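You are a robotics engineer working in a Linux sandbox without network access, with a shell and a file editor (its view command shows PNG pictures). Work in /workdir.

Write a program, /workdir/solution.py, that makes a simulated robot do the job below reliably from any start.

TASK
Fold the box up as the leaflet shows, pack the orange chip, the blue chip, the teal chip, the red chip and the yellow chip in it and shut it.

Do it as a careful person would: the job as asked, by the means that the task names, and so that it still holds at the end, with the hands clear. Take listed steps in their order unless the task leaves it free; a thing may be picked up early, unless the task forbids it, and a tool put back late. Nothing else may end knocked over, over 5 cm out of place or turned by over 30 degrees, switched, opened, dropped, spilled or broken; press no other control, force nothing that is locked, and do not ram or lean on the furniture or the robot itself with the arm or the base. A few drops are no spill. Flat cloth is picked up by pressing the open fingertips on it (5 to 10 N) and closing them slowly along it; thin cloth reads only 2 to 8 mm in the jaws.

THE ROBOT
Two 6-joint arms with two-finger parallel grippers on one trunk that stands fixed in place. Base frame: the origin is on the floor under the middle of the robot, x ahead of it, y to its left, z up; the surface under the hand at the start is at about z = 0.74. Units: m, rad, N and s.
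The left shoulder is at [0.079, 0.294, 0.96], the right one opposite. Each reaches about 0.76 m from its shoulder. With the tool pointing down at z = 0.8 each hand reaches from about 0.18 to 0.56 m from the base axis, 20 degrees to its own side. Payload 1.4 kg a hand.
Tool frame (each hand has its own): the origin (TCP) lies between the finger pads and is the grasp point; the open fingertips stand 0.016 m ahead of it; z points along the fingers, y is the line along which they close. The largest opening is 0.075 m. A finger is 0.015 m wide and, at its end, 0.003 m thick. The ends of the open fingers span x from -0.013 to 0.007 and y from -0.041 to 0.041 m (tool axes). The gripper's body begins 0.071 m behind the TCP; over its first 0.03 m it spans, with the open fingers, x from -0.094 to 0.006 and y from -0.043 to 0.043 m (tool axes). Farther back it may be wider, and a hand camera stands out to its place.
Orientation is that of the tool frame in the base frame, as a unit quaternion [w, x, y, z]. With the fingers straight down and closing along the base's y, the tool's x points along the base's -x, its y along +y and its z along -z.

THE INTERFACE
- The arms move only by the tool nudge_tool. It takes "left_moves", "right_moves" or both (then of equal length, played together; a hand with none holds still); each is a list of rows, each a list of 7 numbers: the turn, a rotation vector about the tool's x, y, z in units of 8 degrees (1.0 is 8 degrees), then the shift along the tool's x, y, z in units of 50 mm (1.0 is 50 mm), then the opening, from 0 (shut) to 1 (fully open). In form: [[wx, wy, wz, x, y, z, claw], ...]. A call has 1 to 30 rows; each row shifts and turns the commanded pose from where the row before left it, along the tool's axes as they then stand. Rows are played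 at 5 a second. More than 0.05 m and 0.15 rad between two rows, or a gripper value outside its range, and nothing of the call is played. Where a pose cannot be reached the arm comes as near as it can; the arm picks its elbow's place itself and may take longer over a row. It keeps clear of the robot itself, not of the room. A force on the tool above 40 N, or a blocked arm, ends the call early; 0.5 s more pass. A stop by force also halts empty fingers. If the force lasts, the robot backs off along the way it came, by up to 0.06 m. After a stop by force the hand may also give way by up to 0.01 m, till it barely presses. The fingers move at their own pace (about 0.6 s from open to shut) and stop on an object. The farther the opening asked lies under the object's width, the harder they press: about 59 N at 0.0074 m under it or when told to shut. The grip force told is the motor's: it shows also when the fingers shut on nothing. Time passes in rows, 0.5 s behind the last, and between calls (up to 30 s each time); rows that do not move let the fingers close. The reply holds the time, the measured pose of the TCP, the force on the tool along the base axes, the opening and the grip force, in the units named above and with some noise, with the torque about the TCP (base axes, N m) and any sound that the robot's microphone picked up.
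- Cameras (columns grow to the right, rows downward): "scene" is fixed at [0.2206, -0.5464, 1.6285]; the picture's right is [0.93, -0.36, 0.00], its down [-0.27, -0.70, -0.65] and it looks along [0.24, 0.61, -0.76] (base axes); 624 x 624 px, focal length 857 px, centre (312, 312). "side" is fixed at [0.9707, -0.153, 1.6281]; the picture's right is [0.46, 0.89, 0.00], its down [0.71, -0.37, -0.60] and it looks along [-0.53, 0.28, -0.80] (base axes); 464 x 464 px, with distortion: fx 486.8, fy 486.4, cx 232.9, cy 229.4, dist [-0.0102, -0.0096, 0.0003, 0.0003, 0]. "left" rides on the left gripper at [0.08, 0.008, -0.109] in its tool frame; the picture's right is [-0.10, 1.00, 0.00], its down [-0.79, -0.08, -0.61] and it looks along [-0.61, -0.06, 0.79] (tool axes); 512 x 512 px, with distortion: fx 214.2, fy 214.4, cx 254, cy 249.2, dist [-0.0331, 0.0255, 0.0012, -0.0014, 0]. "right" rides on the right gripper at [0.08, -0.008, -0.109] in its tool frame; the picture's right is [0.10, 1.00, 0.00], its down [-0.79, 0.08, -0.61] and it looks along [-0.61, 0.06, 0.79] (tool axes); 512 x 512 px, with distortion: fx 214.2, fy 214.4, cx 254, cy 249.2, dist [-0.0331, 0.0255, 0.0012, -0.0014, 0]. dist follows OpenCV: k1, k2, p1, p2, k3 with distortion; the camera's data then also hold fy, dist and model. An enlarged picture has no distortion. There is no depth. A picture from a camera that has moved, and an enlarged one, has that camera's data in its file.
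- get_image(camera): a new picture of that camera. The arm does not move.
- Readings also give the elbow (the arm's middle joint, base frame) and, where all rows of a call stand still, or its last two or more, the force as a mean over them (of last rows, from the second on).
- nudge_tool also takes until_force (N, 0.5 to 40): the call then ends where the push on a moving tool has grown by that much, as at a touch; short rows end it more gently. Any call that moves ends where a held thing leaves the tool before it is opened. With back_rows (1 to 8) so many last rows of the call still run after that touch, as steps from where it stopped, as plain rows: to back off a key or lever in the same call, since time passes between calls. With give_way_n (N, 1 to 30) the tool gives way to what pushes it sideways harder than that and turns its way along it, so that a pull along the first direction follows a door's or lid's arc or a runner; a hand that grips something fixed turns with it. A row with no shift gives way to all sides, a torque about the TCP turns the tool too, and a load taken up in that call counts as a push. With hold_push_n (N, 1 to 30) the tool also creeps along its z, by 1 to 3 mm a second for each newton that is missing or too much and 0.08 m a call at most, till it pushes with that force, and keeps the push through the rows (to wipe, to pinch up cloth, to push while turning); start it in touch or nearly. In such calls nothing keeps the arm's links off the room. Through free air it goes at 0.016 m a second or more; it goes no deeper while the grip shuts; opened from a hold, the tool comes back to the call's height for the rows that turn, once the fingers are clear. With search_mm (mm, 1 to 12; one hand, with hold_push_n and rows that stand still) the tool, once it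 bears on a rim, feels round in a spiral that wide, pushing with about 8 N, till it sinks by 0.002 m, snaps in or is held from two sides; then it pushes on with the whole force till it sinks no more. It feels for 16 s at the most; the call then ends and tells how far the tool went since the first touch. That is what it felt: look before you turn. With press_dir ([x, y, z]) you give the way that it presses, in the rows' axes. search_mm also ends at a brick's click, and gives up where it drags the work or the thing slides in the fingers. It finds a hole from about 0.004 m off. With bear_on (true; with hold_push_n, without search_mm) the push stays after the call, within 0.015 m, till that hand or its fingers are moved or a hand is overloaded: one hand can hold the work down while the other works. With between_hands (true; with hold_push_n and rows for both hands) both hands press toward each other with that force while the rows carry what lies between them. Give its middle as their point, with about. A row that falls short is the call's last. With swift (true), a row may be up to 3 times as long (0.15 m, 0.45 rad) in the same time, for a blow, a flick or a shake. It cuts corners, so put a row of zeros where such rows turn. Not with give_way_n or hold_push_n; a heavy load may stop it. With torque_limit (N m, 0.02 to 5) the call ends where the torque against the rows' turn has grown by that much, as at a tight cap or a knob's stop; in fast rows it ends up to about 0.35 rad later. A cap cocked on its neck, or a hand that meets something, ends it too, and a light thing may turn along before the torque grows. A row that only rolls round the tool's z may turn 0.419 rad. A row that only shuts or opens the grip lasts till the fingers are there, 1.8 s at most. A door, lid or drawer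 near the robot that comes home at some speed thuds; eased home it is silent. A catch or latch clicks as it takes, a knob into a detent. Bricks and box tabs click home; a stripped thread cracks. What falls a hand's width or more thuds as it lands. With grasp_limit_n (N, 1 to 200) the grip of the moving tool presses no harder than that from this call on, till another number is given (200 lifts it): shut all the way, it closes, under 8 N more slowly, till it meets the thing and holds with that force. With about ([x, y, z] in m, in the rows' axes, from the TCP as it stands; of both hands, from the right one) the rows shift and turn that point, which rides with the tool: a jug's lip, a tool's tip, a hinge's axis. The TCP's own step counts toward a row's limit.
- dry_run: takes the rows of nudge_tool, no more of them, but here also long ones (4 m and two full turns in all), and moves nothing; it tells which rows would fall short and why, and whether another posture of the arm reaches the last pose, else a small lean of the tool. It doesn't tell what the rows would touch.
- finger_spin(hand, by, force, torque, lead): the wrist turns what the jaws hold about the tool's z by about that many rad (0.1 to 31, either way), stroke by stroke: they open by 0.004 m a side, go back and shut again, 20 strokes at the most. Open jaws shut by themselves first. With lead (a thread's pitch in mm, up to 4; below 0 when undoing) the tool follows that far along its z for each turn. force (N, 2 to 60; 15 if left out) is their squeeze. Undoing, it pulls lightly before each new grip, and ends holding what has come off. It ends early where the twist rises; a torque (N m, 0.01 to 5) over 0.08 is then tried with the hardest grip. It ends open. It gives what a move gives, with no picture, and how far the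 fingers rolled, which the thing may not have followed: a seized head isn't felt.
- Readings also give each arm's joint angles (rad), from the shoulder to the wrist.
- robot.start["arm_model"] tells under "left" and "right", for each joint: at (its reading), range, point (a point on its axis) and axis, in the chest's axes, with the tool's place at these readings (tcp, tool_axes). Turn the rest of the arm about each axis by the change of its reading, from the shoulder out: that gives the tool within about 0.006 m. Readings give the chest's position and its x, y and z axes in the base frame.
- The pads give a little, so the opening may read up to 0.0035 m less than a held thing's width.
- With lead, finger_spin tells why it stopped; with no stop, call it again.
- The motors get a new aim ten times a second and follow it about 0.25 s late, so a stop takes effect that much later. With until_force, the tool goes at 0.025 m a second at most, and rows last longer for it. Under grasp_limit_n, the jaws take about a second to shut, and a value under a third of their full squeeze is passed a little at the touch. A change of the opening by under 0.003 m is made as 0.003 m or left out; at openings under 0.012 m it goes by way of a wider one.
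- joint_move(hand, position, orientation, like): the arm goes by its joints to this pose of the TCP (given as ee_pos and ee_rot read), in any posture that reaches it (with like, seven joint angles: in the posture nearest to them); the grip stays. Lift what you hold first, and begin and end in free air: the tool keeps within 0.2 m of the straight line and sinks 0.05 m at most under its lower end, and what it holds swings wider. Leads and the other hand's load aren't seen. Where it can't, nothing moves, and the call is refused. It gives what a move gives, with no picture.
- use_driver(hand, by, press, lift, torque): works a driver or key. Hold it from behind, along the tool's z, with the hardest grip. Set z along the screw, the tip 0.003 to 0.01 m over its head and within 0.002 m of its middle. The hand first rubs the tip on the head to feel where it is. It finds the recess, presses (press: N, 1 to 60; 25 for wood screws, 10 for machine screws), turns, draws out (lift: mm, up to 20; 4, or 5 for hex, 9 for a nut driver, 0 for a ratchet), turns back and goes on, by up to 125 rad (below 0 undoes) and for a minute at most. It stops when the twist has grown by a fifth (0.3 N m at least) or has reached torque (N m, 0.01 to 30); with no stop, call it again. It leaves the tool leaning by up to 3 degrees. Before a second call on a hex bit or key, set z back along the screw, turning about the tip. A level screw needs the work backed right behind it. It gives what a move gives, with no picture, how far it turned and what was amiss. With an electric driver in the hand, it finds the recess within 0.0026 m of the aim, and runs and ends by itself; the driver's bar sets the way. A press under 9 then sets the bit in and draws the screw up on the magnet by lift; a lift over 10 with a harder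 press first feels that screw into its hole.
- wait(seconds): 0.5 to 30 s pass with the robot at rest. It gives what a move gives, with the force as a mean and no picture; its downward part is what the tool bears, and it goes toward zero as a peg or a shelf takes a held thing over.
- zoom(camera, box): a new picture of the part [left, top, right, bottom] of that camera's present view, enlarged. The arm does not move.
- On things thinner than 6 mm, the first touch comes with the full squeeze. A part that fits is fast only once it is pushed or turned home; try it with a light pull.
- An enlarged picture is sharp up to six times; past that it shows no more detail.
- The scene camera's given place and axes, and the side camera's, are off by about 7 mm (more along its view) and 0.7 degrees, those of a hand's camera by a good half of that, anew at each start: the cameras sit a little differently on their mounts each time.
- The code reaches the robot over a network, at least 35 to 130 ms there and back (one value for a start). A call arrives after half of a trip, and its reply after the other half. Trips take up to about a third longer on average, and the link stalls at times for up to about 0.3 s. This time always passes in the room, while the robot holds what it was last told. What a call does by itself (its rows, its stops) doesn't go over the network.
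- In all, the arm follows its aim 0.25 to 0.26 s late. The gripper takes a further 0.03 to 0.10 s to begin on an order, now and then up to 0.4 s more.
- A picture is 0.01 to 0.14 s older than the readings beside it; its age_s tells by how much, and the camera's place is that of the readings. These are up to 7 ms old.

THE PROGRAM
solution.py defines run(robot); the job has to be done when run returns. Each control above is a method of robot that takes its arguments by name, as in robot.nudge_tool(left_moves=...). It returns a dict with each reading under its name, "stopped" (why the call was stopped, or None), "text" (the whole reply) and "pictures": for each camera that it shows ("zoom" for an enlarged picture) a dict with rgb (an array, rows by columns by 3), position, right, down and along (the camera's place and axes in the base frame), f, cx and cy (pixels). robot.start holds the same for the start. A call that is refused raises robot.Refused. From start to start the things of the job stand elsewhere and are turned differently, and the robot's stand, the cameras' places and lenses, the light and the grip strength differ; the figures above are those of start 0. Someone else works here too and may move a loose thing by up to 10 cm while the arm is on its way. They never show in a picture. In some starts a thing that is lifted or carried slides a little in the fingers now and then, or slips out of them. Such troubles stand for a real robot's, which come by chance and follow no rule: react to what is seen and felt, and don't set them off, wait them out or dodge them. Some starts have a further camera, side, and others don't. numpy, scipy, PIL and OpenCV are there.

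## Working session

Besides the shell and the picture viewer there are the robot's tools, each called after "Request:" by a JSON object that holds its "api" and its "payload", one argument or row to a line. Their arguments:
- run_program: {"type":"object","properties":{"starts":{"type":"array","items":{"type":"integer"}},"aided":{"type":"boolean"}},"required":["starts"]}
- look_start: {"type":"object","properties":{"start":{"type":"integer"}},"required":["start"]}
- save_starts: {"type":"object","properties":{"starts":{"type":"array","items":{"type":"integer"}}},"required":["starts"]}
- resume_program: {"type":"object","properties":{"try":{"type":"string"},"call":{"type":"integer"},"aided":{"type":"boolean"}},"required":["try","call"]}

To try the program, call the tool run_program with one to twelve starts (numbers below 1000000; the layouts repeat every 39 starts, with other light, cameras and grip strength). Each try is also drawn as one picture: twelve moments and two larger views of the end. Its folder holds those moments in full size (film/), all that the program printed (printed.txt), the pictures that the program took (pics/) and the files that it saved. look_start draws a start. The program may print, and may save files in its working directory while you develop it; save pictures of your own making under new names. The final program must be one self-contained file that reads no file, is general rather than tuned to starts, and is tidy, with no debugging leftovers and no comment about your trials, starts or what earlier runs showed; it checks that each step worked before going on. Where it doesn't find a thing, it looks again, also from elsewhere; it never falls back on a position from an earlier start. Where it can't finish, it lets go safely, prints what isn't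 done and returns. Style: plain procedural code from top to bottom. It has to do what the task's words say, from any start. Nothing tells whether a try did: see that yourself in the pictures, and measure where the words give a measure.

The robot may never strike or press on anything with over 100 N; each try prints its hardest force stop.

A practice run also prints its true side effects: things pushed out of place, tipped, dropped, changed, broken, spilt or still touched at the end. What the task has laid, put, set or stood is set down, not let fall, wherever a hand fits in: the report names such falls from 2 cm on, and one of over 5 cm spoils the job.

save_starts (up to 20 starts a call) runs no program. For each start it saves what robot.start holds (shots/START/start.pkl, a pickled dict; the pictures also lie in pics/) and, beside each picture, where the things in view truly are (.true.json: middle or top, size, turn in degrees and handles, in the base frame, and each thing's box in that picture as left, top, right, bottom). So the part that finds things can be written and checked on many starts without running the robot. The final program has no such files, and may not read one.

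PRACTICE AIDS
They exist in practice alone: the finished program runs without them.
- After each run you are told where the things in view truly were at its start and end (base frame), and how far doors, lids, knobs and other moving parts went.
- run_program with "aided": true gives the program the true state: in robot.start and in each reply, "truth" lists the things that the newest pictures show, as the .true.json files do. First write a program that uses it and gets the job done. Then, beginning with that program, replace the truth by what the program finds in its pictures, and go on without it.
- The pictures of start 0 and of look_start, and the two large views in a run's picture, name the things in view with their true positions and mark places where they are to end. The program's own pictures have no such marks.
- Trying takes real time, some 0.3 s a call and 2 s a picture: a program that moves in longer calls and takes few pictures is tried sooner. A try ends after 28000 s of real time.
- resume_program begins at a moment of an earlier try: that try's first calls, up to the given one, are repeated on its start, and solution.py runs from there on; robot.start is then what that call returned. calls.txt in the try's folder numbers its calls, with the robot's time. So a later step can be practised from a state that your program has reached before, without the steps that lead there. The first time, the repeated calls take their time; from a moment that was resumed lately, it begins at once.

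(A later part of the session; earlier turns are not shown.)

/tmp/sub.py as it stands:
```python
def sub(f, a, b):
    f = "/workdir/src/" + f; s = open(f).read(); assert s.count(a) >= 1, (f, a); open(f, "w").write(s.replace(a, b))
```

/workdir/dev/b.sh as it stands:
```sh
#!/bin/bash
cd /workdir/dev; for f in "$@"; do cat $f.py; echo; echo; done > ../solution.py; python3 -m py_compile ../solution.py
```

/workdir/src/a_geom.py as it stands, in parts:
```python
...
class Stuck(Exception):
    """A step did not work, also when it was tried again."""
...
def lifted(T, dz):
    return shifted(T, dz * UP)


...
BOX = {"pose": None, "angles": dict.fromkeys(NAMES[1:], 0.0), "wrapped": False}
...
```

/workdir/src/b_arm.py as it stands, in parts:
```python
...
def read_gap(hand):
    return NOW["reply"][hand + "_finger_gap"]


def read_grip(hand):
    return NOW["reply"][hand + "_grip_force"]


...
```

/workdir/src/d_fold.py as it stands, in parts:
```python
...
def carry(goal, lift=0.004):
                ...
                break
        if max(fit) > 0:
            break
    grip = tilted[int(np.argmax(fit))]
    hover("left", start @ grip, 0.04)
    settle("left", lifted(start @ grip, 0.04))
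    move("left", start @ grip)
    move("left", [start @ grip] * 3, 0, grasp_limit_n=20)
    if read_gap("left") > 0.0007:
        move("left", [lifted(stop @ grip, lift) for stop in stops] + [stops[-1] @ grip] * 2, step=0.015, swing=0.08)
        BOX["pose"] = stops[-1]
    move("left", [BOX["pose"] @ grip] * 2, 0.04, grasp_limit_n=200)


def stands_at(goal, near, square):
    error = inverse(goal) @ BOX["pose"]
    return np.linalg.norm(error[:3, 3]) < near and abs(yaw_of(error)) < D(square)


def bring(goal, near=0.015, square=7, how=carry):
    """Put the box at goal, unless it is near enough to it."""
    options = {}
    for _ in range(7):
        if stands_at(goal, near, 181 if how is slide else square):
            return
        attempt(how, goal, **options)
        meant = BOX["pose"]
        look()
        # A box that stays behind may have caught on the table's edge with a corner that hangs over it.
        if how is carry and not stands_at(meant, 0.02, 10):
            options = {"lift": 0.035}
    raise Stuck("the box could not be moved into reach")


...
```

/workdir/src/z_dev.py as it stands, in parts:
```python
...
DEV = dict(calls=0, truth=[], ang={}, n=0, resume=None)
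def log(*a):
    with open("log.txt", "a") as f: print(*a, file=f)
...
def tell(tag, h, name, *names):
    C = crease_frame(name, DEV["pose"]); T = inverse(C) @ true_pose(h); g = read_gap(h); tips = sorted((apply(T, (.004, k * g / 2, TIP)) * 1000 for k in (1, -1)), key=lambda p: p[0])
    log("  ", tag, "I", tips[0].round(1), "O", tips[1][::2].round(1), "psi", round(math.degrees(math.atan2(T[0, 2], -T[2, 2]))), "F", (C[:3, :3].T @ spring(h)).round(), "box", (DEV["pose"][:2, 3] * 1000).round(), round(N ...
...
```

View /tmp/m.png

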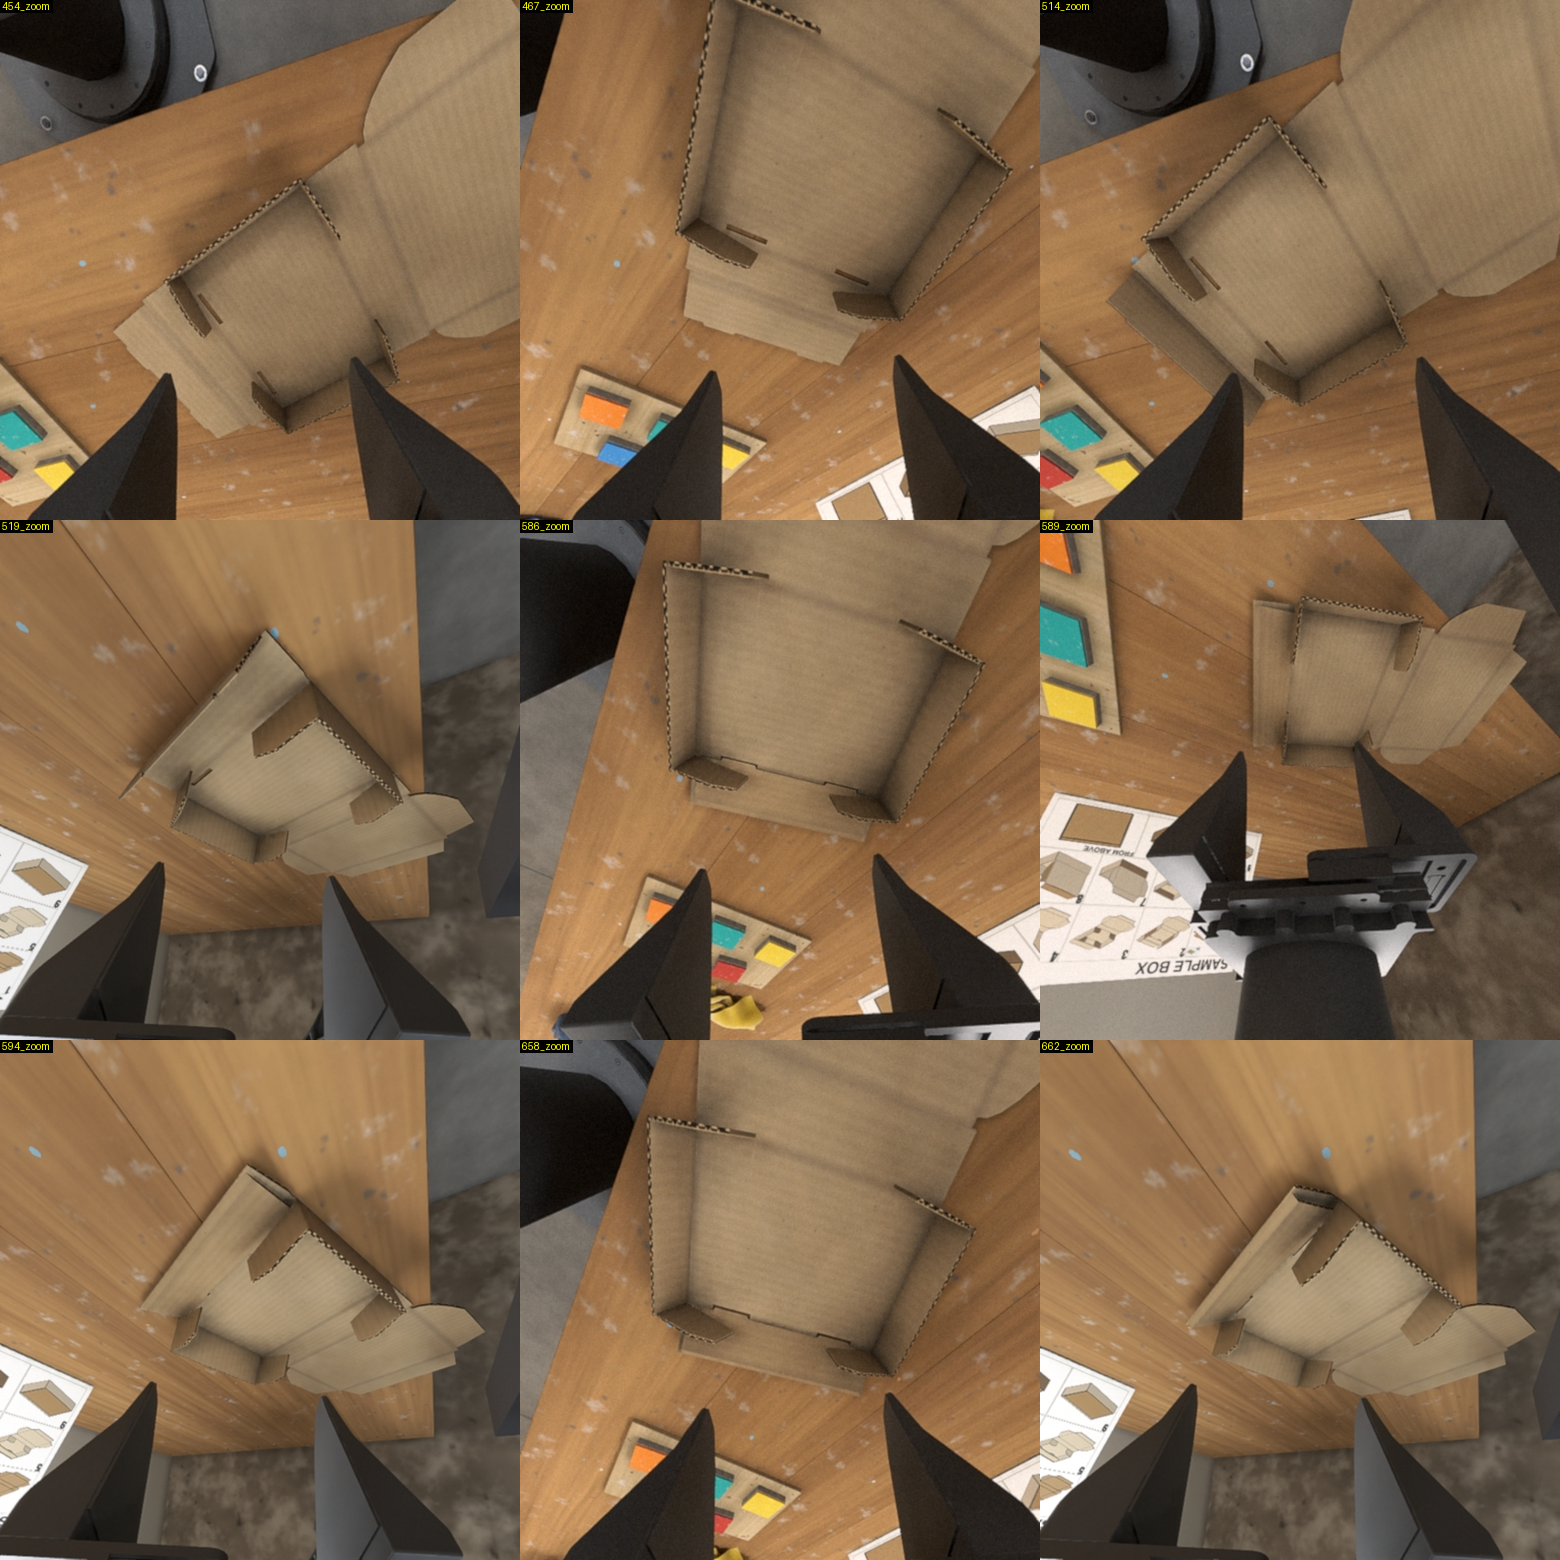

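```bash
cd /workdir; cat src/z_dev.py; for r in 123 124 127; do echo -n "$r: "; ls -d runs/${r}_start* | sed 's/.*start//' | while read s; do echo -n "$s($((s%39))) "; done; echo; done; cat dev/l.sh dev/q.sh
```

```text
# ---------------------------------------------------------------- dev hooks
import glob, os, pickle, sys, traceback
DEV = dict(calls=0, truth=[], ang={}, n=0, resume=None)
def log(*a):
    with open("log.txt", "a") as f: print(*a, file=f)
TRUE_NAME = {n: "box " + n.replace("flap", "lid flap").replace(" wing", " lid wing") for n in NAMES[1:]}
def absorb(r):
    if not isinstance(r, dict) or not r.get("truth"): return
    DEV["truth"] = r["truth"]
    for t in r["truth"]:
        for n, tn in TRUE_NAME.items():
            if t["name"] == tn: DEV["ang"][n] = t["now"]; DEV.setdefault("when", {})[n] = DEV["calls"]
        if t["name"] == "box": DEV["pose"] = flat_pose(*t["centre"][:2], D(t["yaw"])); DEV["tilt"] = t["tilt"]
        if t["name"].endswith("chip"): DEV[t["name"]] = t
class Spy:
    def __init__(self, robot): self.r = robot; self.start = robot.start; self.Refused = robot.Refused
    def __getattr__(self, k):
        def call(**kw):
            DEV["calls"] += 1; r = getattr(self.r, k)(**kw); absorb(r)
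            if k == "joint_move": log("   sync", DEV["calls"], kw["hand"], "was off", (twist_of(inverse(ARMS[kw["hand"]]["aim"]) @ read_pose(kw["hand"])) * [57, 57, 57, 1e3, 1e3, 1e3]).round(1), r["stopped"] or ""); DEV["time"] = r["time"]
            if k == "nudge_tool":
                DEV["time"] = r["time"]
                note = " ".join(l for l in r["text"].split("\n") if l and not re.match(r"(stops so|time|left_|right_|chest|truth|\w+ joints allow)", l))
                if note and "passed its limit" not in note: log("   >", DEV["calls"], note[:DEV.get("long", 400 if "held" in note else 70)])
            if k == "wait": DEV["time"] = r["time"]
            return r
        return call
STOP_AT = None
_take_view = take_view
def take_view(hand, points):
    view = _take_view(hand, points); os.makedirs("views", exist_ok=True); DEV["views"] = DEV.get("views", 0) + 1
    f = sys._getframe(1); who = []
    while f: who.append(f); f = f.f_back
    kind = next(f for f in who if f.f_code.co_name in ("look", "sight_blank", "find_blank", "find_chip", "find_board") and "hand" in f.f_locals or f.f_code.co_name.startswith("find_"))
    pickle.dump(dict(view={k: v for k, v in view.items() if k not in ("maps", "gradients", "free")}, kind={"sight_blank": "cal", "find_chip": "chip", "find_board": "board"}.get(kind.f_code.co_name, kind.f_code.co_name),
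                     names=kind.f_locals.get("names"), colour=kind.f_locals.get("colour"), before=dict(BOX, angles=dict(BOX["angles"])), truth=DEV["truth"], board=dict(BOARD), gauge=DEV.get("gauge"),
                     true_pose=DEV.get("pose"), true_angles=dict(DEV["ang"]), when=dict(DEV.get("when", {})), call=DEV["calls"]), open(f"views/{DEV['calls']:04d}.pkl", "wb"))
    return view
def brief(ang): return " ".join(f"{''.join(w[0] for w in n.split()) if ' ' in n else n}={a:.0f}" for n, a in ang.items() if abs(a) > 1.5)
def save_state():
    pics = {k: dict(p, rgb=np.zeros((len(p["rgb"]), 1, 3), np.uint8)) for k, p in NOW["robot"].start["pictures"].items()}
    pickle.dump(dict(ARMS=ARMS, BOX=BOX, BOARD=BOARD, CHIPS=CHIPS, DEV=DEV, NOW={k: v for k, v in NOW.items() if k != "robot"}, name=DEV["step"], pictures=pics), open(f"state_{DEV['calls']:04d}.pkl", "wb"))
_look = look
def look(*names, hand="left"):
    before, call, n = BOX["pose"], DEV["calls"], DEV.get("views", 0); r = _look(*names, hand=hand); save_state(); out = []
    for name in names:
        t = DEV["ang"].get(name) if DEV.get("when", {}).get(name, 0) > call else None; a = BOX["angles"][name]
        out.append(f"{''.join(w[0] for w in name.split())}{a:.0f}" + ("?" if t is None and "gauge" in DEV else "" if t is None or abs(t - a) < 4 else f"/{t:.0f}"))
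    moved = (inverse(before) @ BOX["pose"])[:2, 3] * 1000
    if np.linalg.norm(moved) > 6: out.append("mv%.0f,%.0f" % tuple(moved))
    if "gauge" in DEV:
        e = inverse(DEV["pose"]) @ DEV["gauge"] @ BOX["pose"]
        if np.linalg.norm(e[:2, 3]) > .0035 or abs(yaw_of(e)) > .02: out.append("err%.0f,%.0f,%.0f" % (*e[:2, 3] * 1000, math.degrees(yaw_of(e))))
        if DEV["tilt"]: out.append(f"tilt{DEV['tilt']}")
    log("L", DEV["calls"], DEV.pop("last", "")[:12].replace("roll_up", "r").replace("sweep_ear", "e").replace(":True", "+").replace(":False", "") + "(" + " ".join(out) + ")" + "*" * (DEV["views"] - n - 1))
    log("#", DEV["calls"], BOX["pose"][:2, 3].round(3), round(math.degrees(yaw_of(BOX["pose"]))), brief(BOX["angles"]), "| true", brief(DEV["ang"]))
    return r
_sight_chip = sight_chip
def sight_chip(view, colour, near, reach):
    c = _sight_chip(view, colour, near, reach); t = DEV.get(colour + " chip")
    log("   ", colour, "none" if c is None else ("in %.0f,%.0f,%.0f" % (*apply(inverse(BOX["pose"]), c[:3, 3])[:2] * 1000, (math.degrees(yaw_of(c) - yaw_of(BOX["pose"])) + 45) % 90 - 45) if in_box(c[:3, 3]) else "at %.0f,%.0f" % tuple(c[:2, 3] * 1000))
        + (" e%.0f,%.0f,%.0f" % tuple((apply(DEV["gauge"], c[:3, 3]) + .008 * UP - t["centre"]) * 1000) + (f" tilt{t['tilt']}" if t["tilt"] else "") if t and "gauge" in DEV else ""))
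    return c
_persist = persist
def persist(step, *args):
    name = " ".join([step.__name__, *args])
    if DEV["resume"]:
        if DEV["resume"] != name: return
        DEV["resume"] = None
    if STOP_AT == name: raise Stuck("dev stop")
    DEV["step"] = name; save_state()
    log(f"== {name} @{DEV['calls']} t={DEV.get('time', 0):.0f} lv", *[round(a["level"] * 1000) for a in ARMS.values()])
    def traced(*a):
        try: return step(*a)
        except Exception as e:
            log("   ERR", repr(e)[:120], [(f.name, f.lineno) for f in traceback.extract_tb(e.__traceback__)][1:5]); raise
    _persist(traced, *args)
    if name == "calibrate" and "pose" in DEV:
        DEV["gauge"] = DEV["pose"] @ inverse(BOX["pose"]); log("   gauge", ((DEV["pose"] - BOX["pose"])[:2, 3] * 1000).round(), round(math.degrees(yaw_of(DEV["gauge"])), 1))
_wake = wake
def wake(robot):
    spy = Spy(robot); absorb(robot.start); NOW["robot"] = spy
    if robot.start["time"] == 0: _wake(spy)
    if robot.start["time"] > 0:
        states = [pickle.load(open(f, "rb")) for f in sorted(glob.glob("/workdir/runs/*_start" + os.getcwd().split("start")[-1] + "/state_*.pkl"))[::-1][:400]]
        s = min((s for s in states if s["DEV"].get("time")), key=lambda s: abs(s["DEV"]["time"] - robot.start["time"]))
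        ARMS.update(s["ARMS"]); BOX.update(s["BOX"]); BOARD.update(s["BOARD"]); CHIPS.update(s["CHIPS"]); DEV.update(s["DEV"], resume=s["name"]); NOW.update(s["NOW"]); spy.start = dict(robot.start, pictures=s["pictures"])
        for a in ARMS.values(): a.setdefault("level", 0.0); a.setdefault("unsure", True)
        log("resume dt", robot.start["time"] - s["DEV"]["time"])
        if abs(s["DEV"]["time"] - robot.start["time"]) > 1.5:
            log("inexact resume"); r = robot.start; NOW["reply"] = r
            for h, a in ARMS.items():
                a.update(aim=read_pose(h), gap=min(read_gap(h), OPEN), trim=a["bias"]); spy.joint_move(hand=h, position=r[h + "_ee_pos"], orientation=r[h + "_ee_rot"], like=r[h + "_joint angles"])
            absorb(r)
def keep(rgb):
    DEV["shown"] = DEV.get("shown", 0) + 1; cv2.imwrite(f"s{DEV['shown']:02d}.png", rgb[..., ::-1])
def show(hand, box=(130, 90, 380, 340)): keep(NOW["robot"].zoom(camera=hand, box=list(box))["pictures"]["zoom"]["rgb"])
def spring(h):
    q = ik(h, read_pose(h)); T, J = fk(h, q); tau = (q - ik(h, ARMS[h]["aim"]) + ARMS[h]["bias"]) / SOFT
    p = apply(T, (0, 0, TIP)); M = np.array([np.r_[np.cross(a, p - o), a] for o, a in J]); w = np.array([1, 1, 1, 5, 5, 5.])
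    return np.linalg.lstsq(np.r_[M * w[:, None], np.c_[np.zeros((3, 3)), np.eye(3) * 3]], np.r_[tau * w, 0, 0, 0], rcond=None)[0][:3]
def tell(tag, h, name, *names):
    C = crease_frame(name, DEV["pose"]); T = inverse(C) @ true_pose(h); g = read_gap(h); tips = sorted((apply(T, (.004, k * g / 2, TIP)) * 1000 for k in (1, -1)), key=lambda p: p[0])
    log("  ", tag, "I", tips[0].round(1), "O", tips[1][::2].round(1), "psi", round(math.degrees(math.atan2(T[0, 2], -T[2, 2]))), "F", (C[:3, :3].T @ spring(h)).round(), "box", (DEV["pose"][:2, 3] * 1000).round(), round(NOW["reply"][h + "_contact_force"][2]), "G", round(read_grip(h)), f"g{g*1000:.1f}", *[DEV["ang"].get(n) for n in (name, *names)], f"tilt{DEV['tilt']}" if DEV["tilt"] else "")
_attempt = attempt
def attempt(step, *args, **options):
    def traced(*a, **k):
        try: return step(*a, **k)
        except Blocked as e:
            log("   BLOCKED", step.__name__, re.sub(r"stopped in | hand|the force on the tool passed its limit at|\(the re.*", "", str(e))[:70], [f.lineno for f in traceback.extract_tb(e.__traceback__)][1:3]); raise
    r = _attempt(traced, *args, **options)
    if step is not view_from_above: DEV["last"] = step.__name__ + ("" if r is None else f":{r}")
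    return r
_fit_arms = fit_arms
def fit_arms(sightings):
    e = _fit_arms(sightings)
    if len(sightings) > 16 and sightings[-1][0] == "left":
        log("   cal", len(e), "right", sum(s[0] == "right" for s in sightings), "worst", np.sort(e)[-4:].round())
        for h, a in ARMS.items(): log("#  ", h, np.degrees(a["offsets"]).round(1), (a["shift"][:2, 3] * 1000).round(), (twist_of(inverse(a["told_mount"]) @ a["mount"]) * [57, 57, 57, 1e3, 1e3, 1e3]).round(1))
    return e
def peek(tag, names=("back wall", "lid", "flap", "right wing", "left wing"), cams=("side", "scene"), half=0.13, kept=True):
    for cam in cams:
        if cam in NOW["robot"].start["pictures"]:
            p = NOW["robot"].start["pictures"][cam]; c = apply(inverse(camera_pose(p)), apply(DEV["pose"], (0, 0.01, .04))); u, v = project(p, c); h = half * p["f"] / c[2]; n = len(p["rgb"])
            u, v = np.clip((u, v), h, n - h); rgb = NOW["robot"].zoom(camera=cam, box=[int(u - h), int(v - h), int(u + h), int(v + h)])["pictures"]["zoom"]["rgb"].copy()
            if kept: cv2.putText(rgb, str(tag), (4, 24), 0, .9, (255, 255, 0), 2); keep(rgb); kept = False
    call = DEV["calls"] - len(cams)
    log("  ", tag, *[f"{n[0]}{n.split()[-1][0]}={DEV['ang'].get(n)}" + "?" * (DEV["when"].get(n, 0) <= call) for n in names], "box", (DEV["pose"][:2, 3] * 1000).round(), round(math.degrees(yaw_of(DEV["pose"]))), f"tilt{DEV['tilt']}" if DEV["tilt"] else "",
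        *[x for h in ARMS for x in (h[0], (apply(inverse(DEV["pose"]) @ true_pose(h), (0, 0, TIP)) * 1000).round(), (DEV["pose"][:3, :3].T @ spring(h)).round())])
123: 101(23) 69(30) 70(31) 71(32) 72(33) 73(34) 74(35) 75(36) 76(37) 77(38) 92(14) 99(21) 
124: 100(22) 101(23) 105(27) 71(32) 74(35) 79(1) 80(2) 81(3) 82(4) 89(11) 90(12) 92(14) 
127: 200(5) 201(6) 202(7) 203(8) 204(9) 205(10) 208(13) 210(15) 211(16) 212(17) 213(18) 230(35) 
#!/bin/bash
python3 - "$@" <<'P'
import sys,re,os
for d in sys.argv[1:]:
    print("#####",d); out=[]
    for l in open(d+"/log.txt"):
        l=l.rstrip()
        if l.startswith("L "): out.append(l.split(" ",2)[2] if not os.environ.get("C") else l[2:].replace(" ",":",1))
        elif l.startswith("=="): out.append("\n"+l[3:])
        elif l.startswith("   sync") or l.startswith("#") or "held thing" in l and ">" in l[:5] and not os.environ.get("H"): pass
        else: out.append("{"+re.sub(r"\s+"," ",l.strip())[:int(os.environ.get('W',100))]+"}")
    print(" ".join(out)[:int(os.environ.get('N',5000))]); print(open(d+"/printed.txt").read()[-300:])
P
cd /workdir/runs; d=$(ls | tail -1); echo $d; grep -a -v "^#\|sync\|held thing" $d/log.txt | cut -c1-150 | sed 's/\.\]/]/g; s/\. / /g; s/  */ /g' | head -${1:-60}
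```

```bash
cd /workdir/src; cat /tmp/sub.py; cat b.sh; cat >> z_dev.py <<'E'
_move = move
def move(hand, poses, gap=None, load=None, **options):
    r = _move(hand, poses, gap, load, **options)
    f = sys._getframe(1)
    if "pose" in DEV and hand == "right" and f.f_code.co_name in ("follow", "wrap_wall"):
        tell(f"#w {DEV['calls']}", "right", "front wall", "wall top", "inner wall", "left front ear", "right front ear", "left side", "right side")
    if f.f_code.co_name == "carry" and options.get("grasp_limit_n") == 20: log("#   carry gap", round(read_gap("left") * 1000, 1), read_grip("left"))
    return r
E
sed -i 's/    log("  ", tag, "I"/    log(tag if tag[0] == "#" else "  " + tag, "I"/' z_dev.py
python3 - <<'E'
exec(open('/tmp/sub.py').read())
sub('d_fold.py','''    if read_gap("left") > 0.0007:
        move("left", [lifted(stop @ grip, lift) for stop in stops] + [stops[-1] @ grip] * 2, step=0.015, swing=0.08)
        BOX["pose"] = stops[-1]
''','''    move("left", [lifted(stop @ grip, lift) for stop in stops] + [stops[-1] @ grip] * 2, step=0.015, swing=0.08)
    BOX["pose"] = stops[-1]
''')
sub('d_fold.py','''            options = {"lift": 0.035}
    raise Stuck("the box could not be moved into reach")''','''            options = {"lift": 0.035}
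    if not stands_at(goal, 1.5 * near, 181 if how is slide else 1.5 * square):
        raise Stuck("the box could not be moved into reach")''')
E
./b.sh a_ b_ c_ d_ e_ z_; python3 ../dev/lint.py | tail -5
```

```text
def sub(f, a, b):
    f = "/workdir/src/" + f; s = open(f).read(); assert s.count(a) >= 1, (f, a); open(f, "w").write(s.replace(a, b))
#!/bin/bash
cd /workdir/src; first=1; for f in "$@"; do for g in ${f}*.py; do [ $first = 1 ] || { echo; echo; }; first=0; cat $g; done; done > ../solution.py; python3 -m py_compile ../solution.py
unused local p spring
unused local call peek
unused {'run', 'show', 'peek'}
lines 1872 longest 420
['    g = np.log(cv2.GaussianBlur(view["rgb"].astype(np.float32), (0, 0), 0.8) + 10)', '        return rgb, np.log(abs(rgb) + 10) @ np.float32([[0.15, 1.3, 0], [0.15, -1.3, 1], [0.15, 0, -1]]), total[..., 3]', 'import glob, os, pickle, sys, traceback', 'DEV = dict(calls=0, truth=[], ang={}, n=0, resume=None)', 'def log(*a):', '    with open("log.txt", "a") as f: print(*a, file=f)', '    if not isinstance(r, dict) or not r.get("truth"): return', '    DEV["truth"] = r["truth"]', '    for t in r["truth"]:', '            if t["name"] == tn: DEV["ang"][n] = t["now"]; DEV.setdefault("when", {})[n] = DEV["calls"]', '        if t["name"] == "box": DEV["pose"] = flat_pose(*t["centre"][:2], D(t["yaw"])); DEV["tilt"] = t["tilt"]', '        if t["name"].endswith("chip"): DEV[t["name"]] = t', '            DEV["calls"] += 1; r = getattr(self.r, k)(**kw); absorb(r)', '            if k == "joint_move": log("   sync", DEV["calls"], kw["hand"], "was off", (twist_of(inverse(ARMS[kw["hand"]]["aim"]) @ read_pose(kw["hand"])) * [57, 57, 57, 1e3, 1e3, 1e3]).round(1), r["stopped"] or ""); DEV["time"] = r["time"]', '                DEV["time"] = r["time"]', '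                note = " ".join(l for l in r["text"].split("\\n") if l and not re.match(r"(stops so|time|left_|right_|chest|truth|\\w+ joints allow)", l))', '                if note and "passed its limit" not in note: log("   >", DEV["calls"], note[:DEV.get("long", 400 if "held" in note else 70)])', '            if k == "wait": DEV["time"] = r["time"]', '    view = _take_view(hand, points); os.makedirs("views", exist_ok=True); DEV["views"] = DEV.get("views", 0) + 1', '    pickle.dump(dict(view={k: v for k, v in view.items() if k not in ("maps", "gradients", "free")}, kind={"sight_blank": "cal", "find_chip": "chip", "find_board": "board"}.get(kind.f_code.co_name, kind.f_code.co_name),', '                     names=kind.f_locals.get("names"), colour=kind.f_locals.get("colour"), before=dict(BOX, angles=dict(BOX["angles"])), truth=DEV["truth"], board=dict(BOARD), gauge=DEV.get("gauge"),', '                     true_pose=DEV.get("pose"), true_angles=dict(DEV["ang"]), when=dict(DEV.get("when", {})), call=DEV["calls"]), open(f"views/{DEV[\'calls\']:04d}.pkl", "wb"))', '    pickle.dump(dict(ARMS=ARMS, BOX=BOX, BOARD=BOARD, CHIPS=CHIPS, DEV=DEV, NOW={k: v for k, v in NOW.items() if k != "robot"}, name=DEV["step"], pictures=pics), open(f"state_{DEV[\'calls\']:04d}.pkl", "wb"))', '    before, call, n = BOX["pose"], DEV["calls"], DEV.get("views", 0); r = _look(*names, hand=hand); save_state(); out = []', '        t = DEV["ang"].get(name) if DEV.get("when", {}).get(name, 0) > call else None; a = BOX["angles"][name]', '        out.append(f"{\'\'.join(w[0] for w in name.split())}{a:.0f}" + ("?" if t is None and "gauge" in DEV else "" if t is None or abs(t - a) < 4 else f"/{t:.0f}"))', '    if "gauge" in DEV:', '        e = inverse(DEV["pose"]) @ DEV["gauge"] @ BOX["pose"]', '        if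 DEV["tilt"]: out.append(f"tilt{DEV[\'tilt\']}")', '    log("L", DEV["calls"], DEV.pop("last", "")[:12].replace("roll_up", "r").replace("sweep_ear", "e").replace(":True", "+").replace(":False", "") + "(" + " ".join(out) + ")" + "*" * (DEV["views"] - n - 1))', '    log("#", DEV["calls"], BOX["pose"][:2, 3].round(3), round(math.degrees(yaw_of(BOX["pose"]))), brief(BOX["angles"]), "| true", brief(DEV["ang"]))', '    c = _sight_chip(view, colour, near, reach); t = DEV.get(colour + " chip")', '    log("   ", colour, "none" if c is None else ("in %.0f,%.0f,%.0f" % (*apply(inverse(BOX["pose"]), c[:3, 3])[:2] * 1000, (math.degrees(yaw_of(c) - yaw_of(BOX["pose"])) + 45) % 90 - 45) if in_box(c[:3, 3]) else "at %.0f,%.0f" % tuple(c[:2, 3] * 1000))', '        + (" e%.0f,%.0f,%.0f" % tuple((apply(DEV["gauge"], c[:3, 3]) + .008 * UP - t["centre"]) * 1000) + (f" tilt{t[\'tilt\']}" if t["tilt"] else "") if t and "gauge" in DEV else ""))', '    if DEV["resume"]:', '        if DEV["resume"] != name: return', '        DEV["resume"] = None', '    DEV["step"] = name; save_state()', '    log(f"== {name} @{DEV[\'calls\']} t={DEV.get(\'time\', 0):.0f} lv", *[round(a["level"] * 1000) for a in ARMS.values()])', '            log("   ERR", repr(e)[:120], [(f.name, f.lineno) for f in traceback.extract_tb(e.__traceback__)][1:5]); raise', '    if name == "calibrate" and "pose" in DEV:', '        DEV["gauge"] = DEV["pose"] @ inverse(BOX["pose"]); log("   gauge", ((DEV["pose"] - BOX["pose"])[:2, 3] * 1000).round(), round(math.degrees(yaw_of(DEV["gauge"])), 1))', '        states = [pickle.load(open(f, "rb")) for f in sorted(glob.glob("/workdir/runs/*_start" + os.getcwd().split("start")[-1] + "/state_*.pkl"))[::-1][:400]]', '        s = min((s for s in states if s["DEV"].get("time")), key=lambda s: abs(s["DEV"]["time"]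 - robot.start["time"]))', '        ARMS.update(s["ARMS"]); BOX.update(s["BOX"]); BOARD.update(s["BOARD"]); CHIPS.update(s["CHIPS"]); DEV.update(s["DEV"], resume=s["name"]); NOW.update(s["NOW"]); spy.start = dict(robot.start, pictures=s["pictures"])', '        log("resume dt", robot.start["time"] - s["DEV"]["time"])', '        if abs(s["DEV"]["time"] - robot.start["time"]) > 1.5:', '            log("inexact resume"); r = robot.start; NOW["reply"] = r', '    DEV["shown"] = DEV.get("shown", 0) + 1; cv2.imwrite(f"s{DEV[\'shown\']:02d}.png", rgb[..., ::-1])', '    C = crease_frame(name, DEV["pose"]); T = inverse(C) @ true_pose(h); g = read_gap(h); tips = sorted((apply(T, (.004, k * g / 2, TIP)) * 1000 for k in (1, -1)), key=lambda p: p[0])', '    log(tag if tag[0] == "#" else "  " + tag, "I", tips[0].round(1), "O", tips[1][::2].round(1), "psi", round(math.degrees(math.atan2(T[0, 2], -T[2, 2]))), "F", (C[:3, :3].T @ spring(h)).round(), "box", (DEV["pose"][:2, 3] * 1000).round(), round(NOW["reply"][h + "_contact_force"][2]), "G", round(read_grip(h)), f"g{g*1000:.1f}", *[DEV["ang"].get(n) for n in (name, *names)], f"tilt{DEV[\'tilt\']}" if DEV["tilt"] else "")', '            log("   BLOCKED", step.__name__, re.sub(r"stopped in | hand|the force on the tool passed its limit at|\\(the re.*", "", str(e))[:70], [f.lineno for f in traceback.extract_tb(e.__traceback__)][1:3]); raise', '    if step is not view_from_above: DEV["last"] = step.__name__ + ("" if r is None else f":{r}")', '        log("   cal", len(e), "right", sum(s[0] == "right" for s in sightings), "worst", np.sort(e)[-4:].round())', '        for h, a in ARMS.items(): log("#  ", h, np.degrees(a["offsets"]).round(1), (a["shift"][:2, 3] * 1000).round(), (twist_of(inverse(a["told_mount"]) @ a["mount"]) * [57, 57, 57, 1e3, 1e3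, 1e3]).round(1))', '            p = NOW["robot"].start["pictures"][cam]; c = apply(inverse(camera_pose(p)), apply(DEV["pose"], (0, 0.01, .04))); u, v = project(p, c); h = half * p["f"] / c[2]; n = len(p["rgb"])', '    call = DEV["calls"] - len(cams)', '    log("  ", tag, *[f"{n[0]}{n.split()[-1][0]}={DEV[\'ang\'].get(n)}" + "?" * (DEV["when"].get(n, 0) <= call) for n in names], "box", (DEV["pose"][:2, 3] * 1000).round(), round(math.degrees(yaw_of(DEV["pose"]))), f"tilt{DEV[\'tilt\']}" if DEV["tilt"] else "",', '        *[x for h in ARMS for x in (h[0], (apply(inverse(DEV["pose"]) @ true_pose(h), (0, 0, TIP)) * 1000).round(), (DEV["pose"][:3, :3].T @ spring(h)).round())])', '    if "pose" in DEV and hand == "right" and f.f_code.co_name in ("follow", "wrap_wall"):', '        tell(f"#w {DEV[\'calls\']}", "right", "front wall", "wall top", "inner wall", "left front ear", "right front ear", "left side", "right side")', '    if f.f_code.co_name == "carry" and options.get("grasp_limit_n") == 20: log("#   carry gap", round(read_gap("left") * 1000, 1), read_grip("left"))']
```

Request:
{"api": "run_program", "payload": {
  "starts": [202,213,234,253,254,258,259,260,262,263,264,267],
  "aided": true
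}}

```text
start 202: the program ran to its end; ended at 1702 s after 928 calls; force stops 0; side effects: none; picture: runs/128_start202/film.png
truly, at the start (base frame, m): box middle [0.503, 0.311, 0.741], turned -114.0 degrees; orange chip middle [0.521, -0.088, 0.757], turned 107.0 degrees; box inside top [0.504, 0.31, 0.743], turned -114.0 degrees; blue chip middle [0.457, -0.01, 0.757], turned 102.0 degrees; teal chip middle [0.435, -0.108, 0.757], turned 104.0 degrees; red chip middle [0.371, -0.031, 0.757], turned 108.0 degrees; yellow chip middle [0.35, -0.129, 0.757], turned 101.0 degrees; box right front ear middle [0.368, 0.241, 0.741], turned to -0.0 degrees (shut 90.0, open 0.0); blue work shorts middle [0.399, -0.569, 0.773], its own corners (two of the hem, then the upper outer ends) [[0.353, -0.559, 0.741], [0.362, -0.688, 0.741], [0.467, -0.687, 0.746], [0.492, -0.539, 0.742]], the middle of its top edge [0.419, -0.645, 0.741], 18% lying open; box right side middle [0.454, 0.202, 0.741], turned to 0.0 degrees (shut 90.0, open 0.0); box inner wall middle [0.372, 0.369, 0.741], turned to 0.0 degrees (shut 90.0, open 0.0); box wall top middle [0.395, 0.359, 0.741], turned to -0.0 degrees (shut 90.0, open 0.0); box front wall middle [0.419, 0.348, 0.741], turned to -0.0 degrees (shut 90.0, open 0.0); box right back ear middle [0.537, 0.165, 0.741], turned to 0.0 degrees (shut 90.0, open 0.0); chip board middle [0.424, -0.065, 0.744], turned 104.0 degrees; box back wall middle [0.586, 0.274, 0.741], turned to -0.0 degrees (shut 90.0, open 0.0)
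truly, at the end (base frame, m): box middle [0.392, 0.191, 0.741], turned -25.0 degrees; orange chip middle [0.355, 0.248, 0.751], turned 151.0 degrees; box inside top [0.392, 0.192, 0.743], turned -25.0 degrees; blue chip middle [0.461, 0.2, 0.751], turned 159.0 degrees; teal chip middle [0.407, 0.222, 0.751], turned 154.0 degrees; red chip middle [0.356, 0.185, 0.751], turned 155.0 degrees; yellow chip middle [0.416, 0.152, 0.751], turned 154.0 degrees; yellow cloth middle [0.561, -0.259, 0.757], its own corners [[0.549, -0.277, 0.754], [0.437, -0.255, 0.749], [0.601, -0.199, 0.741], [0.677, -0.305, 0.741]], 28% lying open; box left back ear middle [0.354, 0.28, 0.764], turned to 89.4 degrees (shut 90.0, open 0.0); chip board middle [0.425, -0.065, 0.744], turned 104.0 degrees; blue work shorts middle [0.399, -0.569, 0.773], its own corners (two of the hem, then the upper outer ends) [[0.353, -0.559, 0.741], [0.362, -0.688, 0.741], [0.467, -0.687, 0.746], [0.492, -0.539, 0.742]], the middle of its top edge [0.419, -0.645, 0.741], 18% lying open; box back wall middle [0.421, 0.255, 0.764], turned to 87.3 degrees (shut 90.0, open 0.0); box left lid wing middle [0.31, 0.234, 0.767], turned to 88.6 degrees (shut 90.0, open 0.0); box left side middle [0.304, 0.231, 0.764], turned to 89.7 degrees (shut 90.0, open 0.0); box lid middle [0.395, 0.197, 0.784], turned to 94.8 degrees (shut 90.0, open 0.0); box right back ear middle [0.484, 0.221, 0.764], turned to 89.4 degrees (shut 90.0, open 0.0)
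truly, parts that move: box right front ear turns from 90 (shut) to 0 (open) degrees: -0 at the start, -13 to 136.9 on the way, 89.6 at the end; box right side turns from 90 (shut) to 0 (open) degrees: 0 at the start, 0 to 140.6 on the way, 89.1 at the end; box inner wall turns from 90 (shut) to 0 (open) degrees: 0 at the start, -1.2 to 110.1 on the way, 95.7 at the end; box wall top turns from 90 (shut) to 0 (open) degrees: -0 at the start, -0 to 129.3 on the way, 83.3 at the end; box front wall turns from 90 (shut) to 0 (open) degrees: -0 at the start, -0.2 to 90.6 on the way, 89.4 at the end; box right back ear turns from 90 (shut) to 0 (open) degrees: 0 at the start, -13 to 145.3 on the way, 89.4 at the end; box back wall turns from 90 (shut) to 0 (open) degrees: -0 at the start, -0.7 to 90.5 on the way, 87.3 at the end; box left front ear turns from 90 (shut) to 0 (open) degrees: -0 at the start, -12.4 to 141.4 on the way, 89.6 at the end
The box is folded, packed and shut.

start 213: the program ran to its end; ended at 1924 s after 1008 calls; force stops 2, the hardest at 49 N; side effects: none; picture: runs/128_start213/film.png
truly, at the start (base frame, m): box middle [0.498, 0.163, 0.741], turned 22.0 degrees; orange chip middle [0.365, -0.093, 0.757], turned -81.0 degrees; box inside top [0.497, 0.165, 0.743], turned 22.0 degrees; blue chip middle [0.419, -0.178, 0.757], turned -86.0 degrees; teal chip middle [0.453, -0.083, 0.757], turned -84.0 degrees; red chip middle [0.506, -0.168, 0.757], turned -80.0 degrees; yellow chip middle [0.54, -0.074, 0.757], turned -87.0 degrees; box left side middle [0.388, 0.118, 0.741], turned to 0.0 degrees (shut 90.0, open 0.0); box left back ear middle [0.353, 0.203, 0.741], turned to 0.0 degrees (shut 90.0, open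 0.0); chip board middle [0.458, -0.128, 0.744], turned -84.0 degrees; box left front ear middle [0.424, 0.031, 0.741], turned to -0.0 degrees (shut 90.0, open 0.0); box left lid wing middle [0.329, 0.29, 0.741], turned to 0.0 degrees (shut 90.0, open 0.0); box back wall middle [0.463, 0.248, 0.741], turned to -0.0 degrees (shut 90.0, open 0.0); box front wall middle [0.533, 0.079, 0.741], turned to -0.0 degrees (shut 90.0, open 0.0); box wall top middle [0.543, 0.055, 0.741], turned to -0.0 degrees (shut 90.0, open 0.0); yellow cloth middle [0.561, -0.309, 0.757], its own corners [[0.549, -0.327, 0.754], [0.437, -0.305, 0.749], [0.601, -0.249, 0.741], [0.676, -0.355, 0.741]], 28% lying open
truly, at the end (base frame, m): box middle [0.392, 0.199, 0.741], turned -18.0 degrees; orange chip middle [0.346, 0.253, 0.751], turned -21.0 degrees; box inside top [0.393, 0.201, 0.743], turned -18.0 degrees; blue chip middle [0.459, 0.217, 0.751], turned -15.0 degrees; teal chip middle [0.401, 0.233, 0.751], turned -17.0 degrees; red chip middle [0.354, 0.191, 0.751], turned -18.0 degrees; yellow chip middle [0.413, 0.167, 0.751], turned -24.0 degrees; yellow cloth middle [0.561, -0.309, 0.757], its own corners [[0.549, -0.327, 0.754], [0.437, -0.305, 0.749], [0.601, -0.249, 0.741], [0.676, -0.355, 0.741]], 28% lying open; chip board middle [0.458, -0.129, 0.744], turned -83.0 degrees; box left back ear middle [0.344, 0.283, 0.764], turned to 89.4 degrees (shut 90.0, open 0.0); box back wall middle [0.413, 0.266, 0.764], turned to 87.3 degrees (shut 90.0, open 0.0); box left lid wing middle [0.306, 0.232, 0.767], turned to 91.1 degrees (shut 90.0, open 0.0); box left side middle [0.3, 0.228, 0.764], turned to 89.7 degrees (shut 90.0, open 0.0); box lid middle [0.394, 0.206, 0.784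], turned to 95.2 degrees (shut 90.0, open 0.0); blue work shorts middle [0.399, -0.619, 0.773], its own corners (two of the hem, then the upper outer ends) [[0.353, -0.609, 0.741], [0.362, -0.738, 0.741], [0.466, -0.737, 0.746], [0.492, -0.589, 0.742]], the middle of its top edge [0.419, -0.695, 0.741], 18% lying open; box left front ear middle [0.307, 0.157, 0.764], turned to 89.6 degrees (shut 90.0, open 0.0)
truly, parts that move: box left side turns from 90 (shut) to 0 (open) degrees: 0 at the start, 0 to 138.6 on the way, 89.7 at the end; box left back ear turns from 90 (shut) to 0 (open) degrees: 0 at the start, -8.6 to 144.8 on the way, 89.4 at the end; box left front ear turns from 90 (shut) to 0 (open) degrees: -0 at the start, -8.6 to 142.8 on the way, 89.6 at the end; box left lid wing turns from 90 (shut) to 0 (open) degrees: 0 at the start, 0 to 153.4 on the way, 91.1 at the end; box back wall turns from 90 (shut) to 0 (open) degrees: -0 at the start, -0.9 to 90.6 on the way, 87.3 at the end; box front wall turns from 90 (shut) to 0 (open) degrees: -0 at the start, -0.1 to 90.6 on the way, 89.3 at the end; box wall top turns from 90 (shut) to 0 (open) degrees: -0 at the start, -0 to 132.8 on the way, 90.6 at the end; box lid turns from 90 (shut) to 0 (open) degrees: 0 at the start, -0.4 to 95.2 on the way, 95.2 at the end
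The box is folded, packed and shut.

start 234: the program ran to its end; ended at 1776 s after 966 calls; force stops 3, the hardest at 40 N; side effects: none; picture: runs/128_start234/film.png
truly, at the start (base frame, m): box middle [0.349, 0.309, 0.741], turned 124.0 degrees; orange chip middle [0.522, -0.123, 0.757], turned 93.0 degrees; box inside top [0.348, 0.308, 0.743], turned 124.0 degrees; blue chip middle [0.479, -0.033, 0.757], turned 88.0 degrees; teal chip middle [0.434, -0.122, 0.757], turned 90.0 degrees; red chip middle [0.391, -0.032, 0.757], turned 94.0 degrees; yellow chip middle [0.346, -0.122, 0.757], turned 87.0 degrees; box left back ear middle [0.34, 0.16, 0.741], turned to 0.0 degrees (shut 90.0, open 0.0); box left lid wing middle [0.26, 0.118, 0.741], turned to 0.0 degrees (shut 90.0, open 0.0); box back wall middle [0.273, 0.258, 0.741], turned to -0.0 degrees (shut 90.0, open 0.0); box lid middle [0.201, 0.21, 0.741], turned to -0.0 degrees (shut 90.0, open 0.0); blue work shorts middle [0.349, -0.569, 0.773], its own corners (two of the hem, then the upper outer ends) [[0.303, -0.559, 0.741], [0.312, -0.688, 0.741], [0.417, -0.687, 0.746], [0.442, -0.539, 0.742]], the middle of its top edge [0.369, -0.645, 0.741], 18% lying open; box left side middle [0.416, 0.21, 0.741], turned to 0.0 degrees (shut 90.0, open 0.0); box lid flap middle [0.133, 0.164, 0.741], turned to -0.0 degrees (shut 90.0, open 0.0); box right lid wing middle [0.138, 0.299, 0.741], turned to 0.0 degrees (shut 90.0, open 0.0); box right back ear middle [0.207, 0.357, 0.741], turned to 0.0 degrees (shut 90.0, open 0.0)
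truly, at the end (base frame, m): box middle [0.365, 0.186, 0.741], turned -24.0 degrees; orange chip middle [0.329, 0.243, 0.751], turned 154.0 degrees; box inside top [0.366, 0.187, 0.743], turned -24.0 degrees; blue chip middle [0.435, 0.197, 0.751], turned 159.0 degrees; teal chip middle [0.38, 0.217, 0.751], turned 157.0 degrees; red chip middle [0.328, 0.181, 0.751], turned 156.0 degrees; yellow chip middle [0.392, 0.149, 0.751], turned 155.0 degrees; yellow cloth middle [0.511, -0.259, 0.757], its own corners [[0.499, -0.277, 0.754], [0.387, -0.255, 0.749], [0.551, -0.199, 0.741], [0.627, -0.305, 0.741]], 28% lying open; box left back ear middle [0.327, 0.275, 0.764], turned to 89.4 degrees (shut 90.0, open 0.0); chip board middle [0.435, -0.077, 0.744], turned 90.0 degrees; blue work shorts middle [0.349, -0.569, 0.773], its own corners (two of the hem, then the upper outer ends) [[0.303, -0.559, 0.741], [0.312, -0.688, 0.741], [0.417, -0.687, 0.746], [0.442, -0.539, 0.742]], the middle of its top edge [0.369, -0.645, 0.741], 18% lying open; box back wall middle [0.393, 0.25, 0.764], turned to 87.3 degrees (shut 90.0, open 0.0); box left lid wing middle [0.283, 0.227, 0.767], turned to 88.2 degrees (shut 90.0, open 0.0); box left side middle [0.277, 0.225, 0.764], turned to 89.6 degrees (shut 90.0, open 0.0); box lid middle [0.368, 0.192, 0.784], turned to 94.6 degrees (shut 90.0, open 0.0); box right back ear middle [0.457, 0.218, 0.764], turned to 89.4 degrees (shut 90.0, open 0.0)
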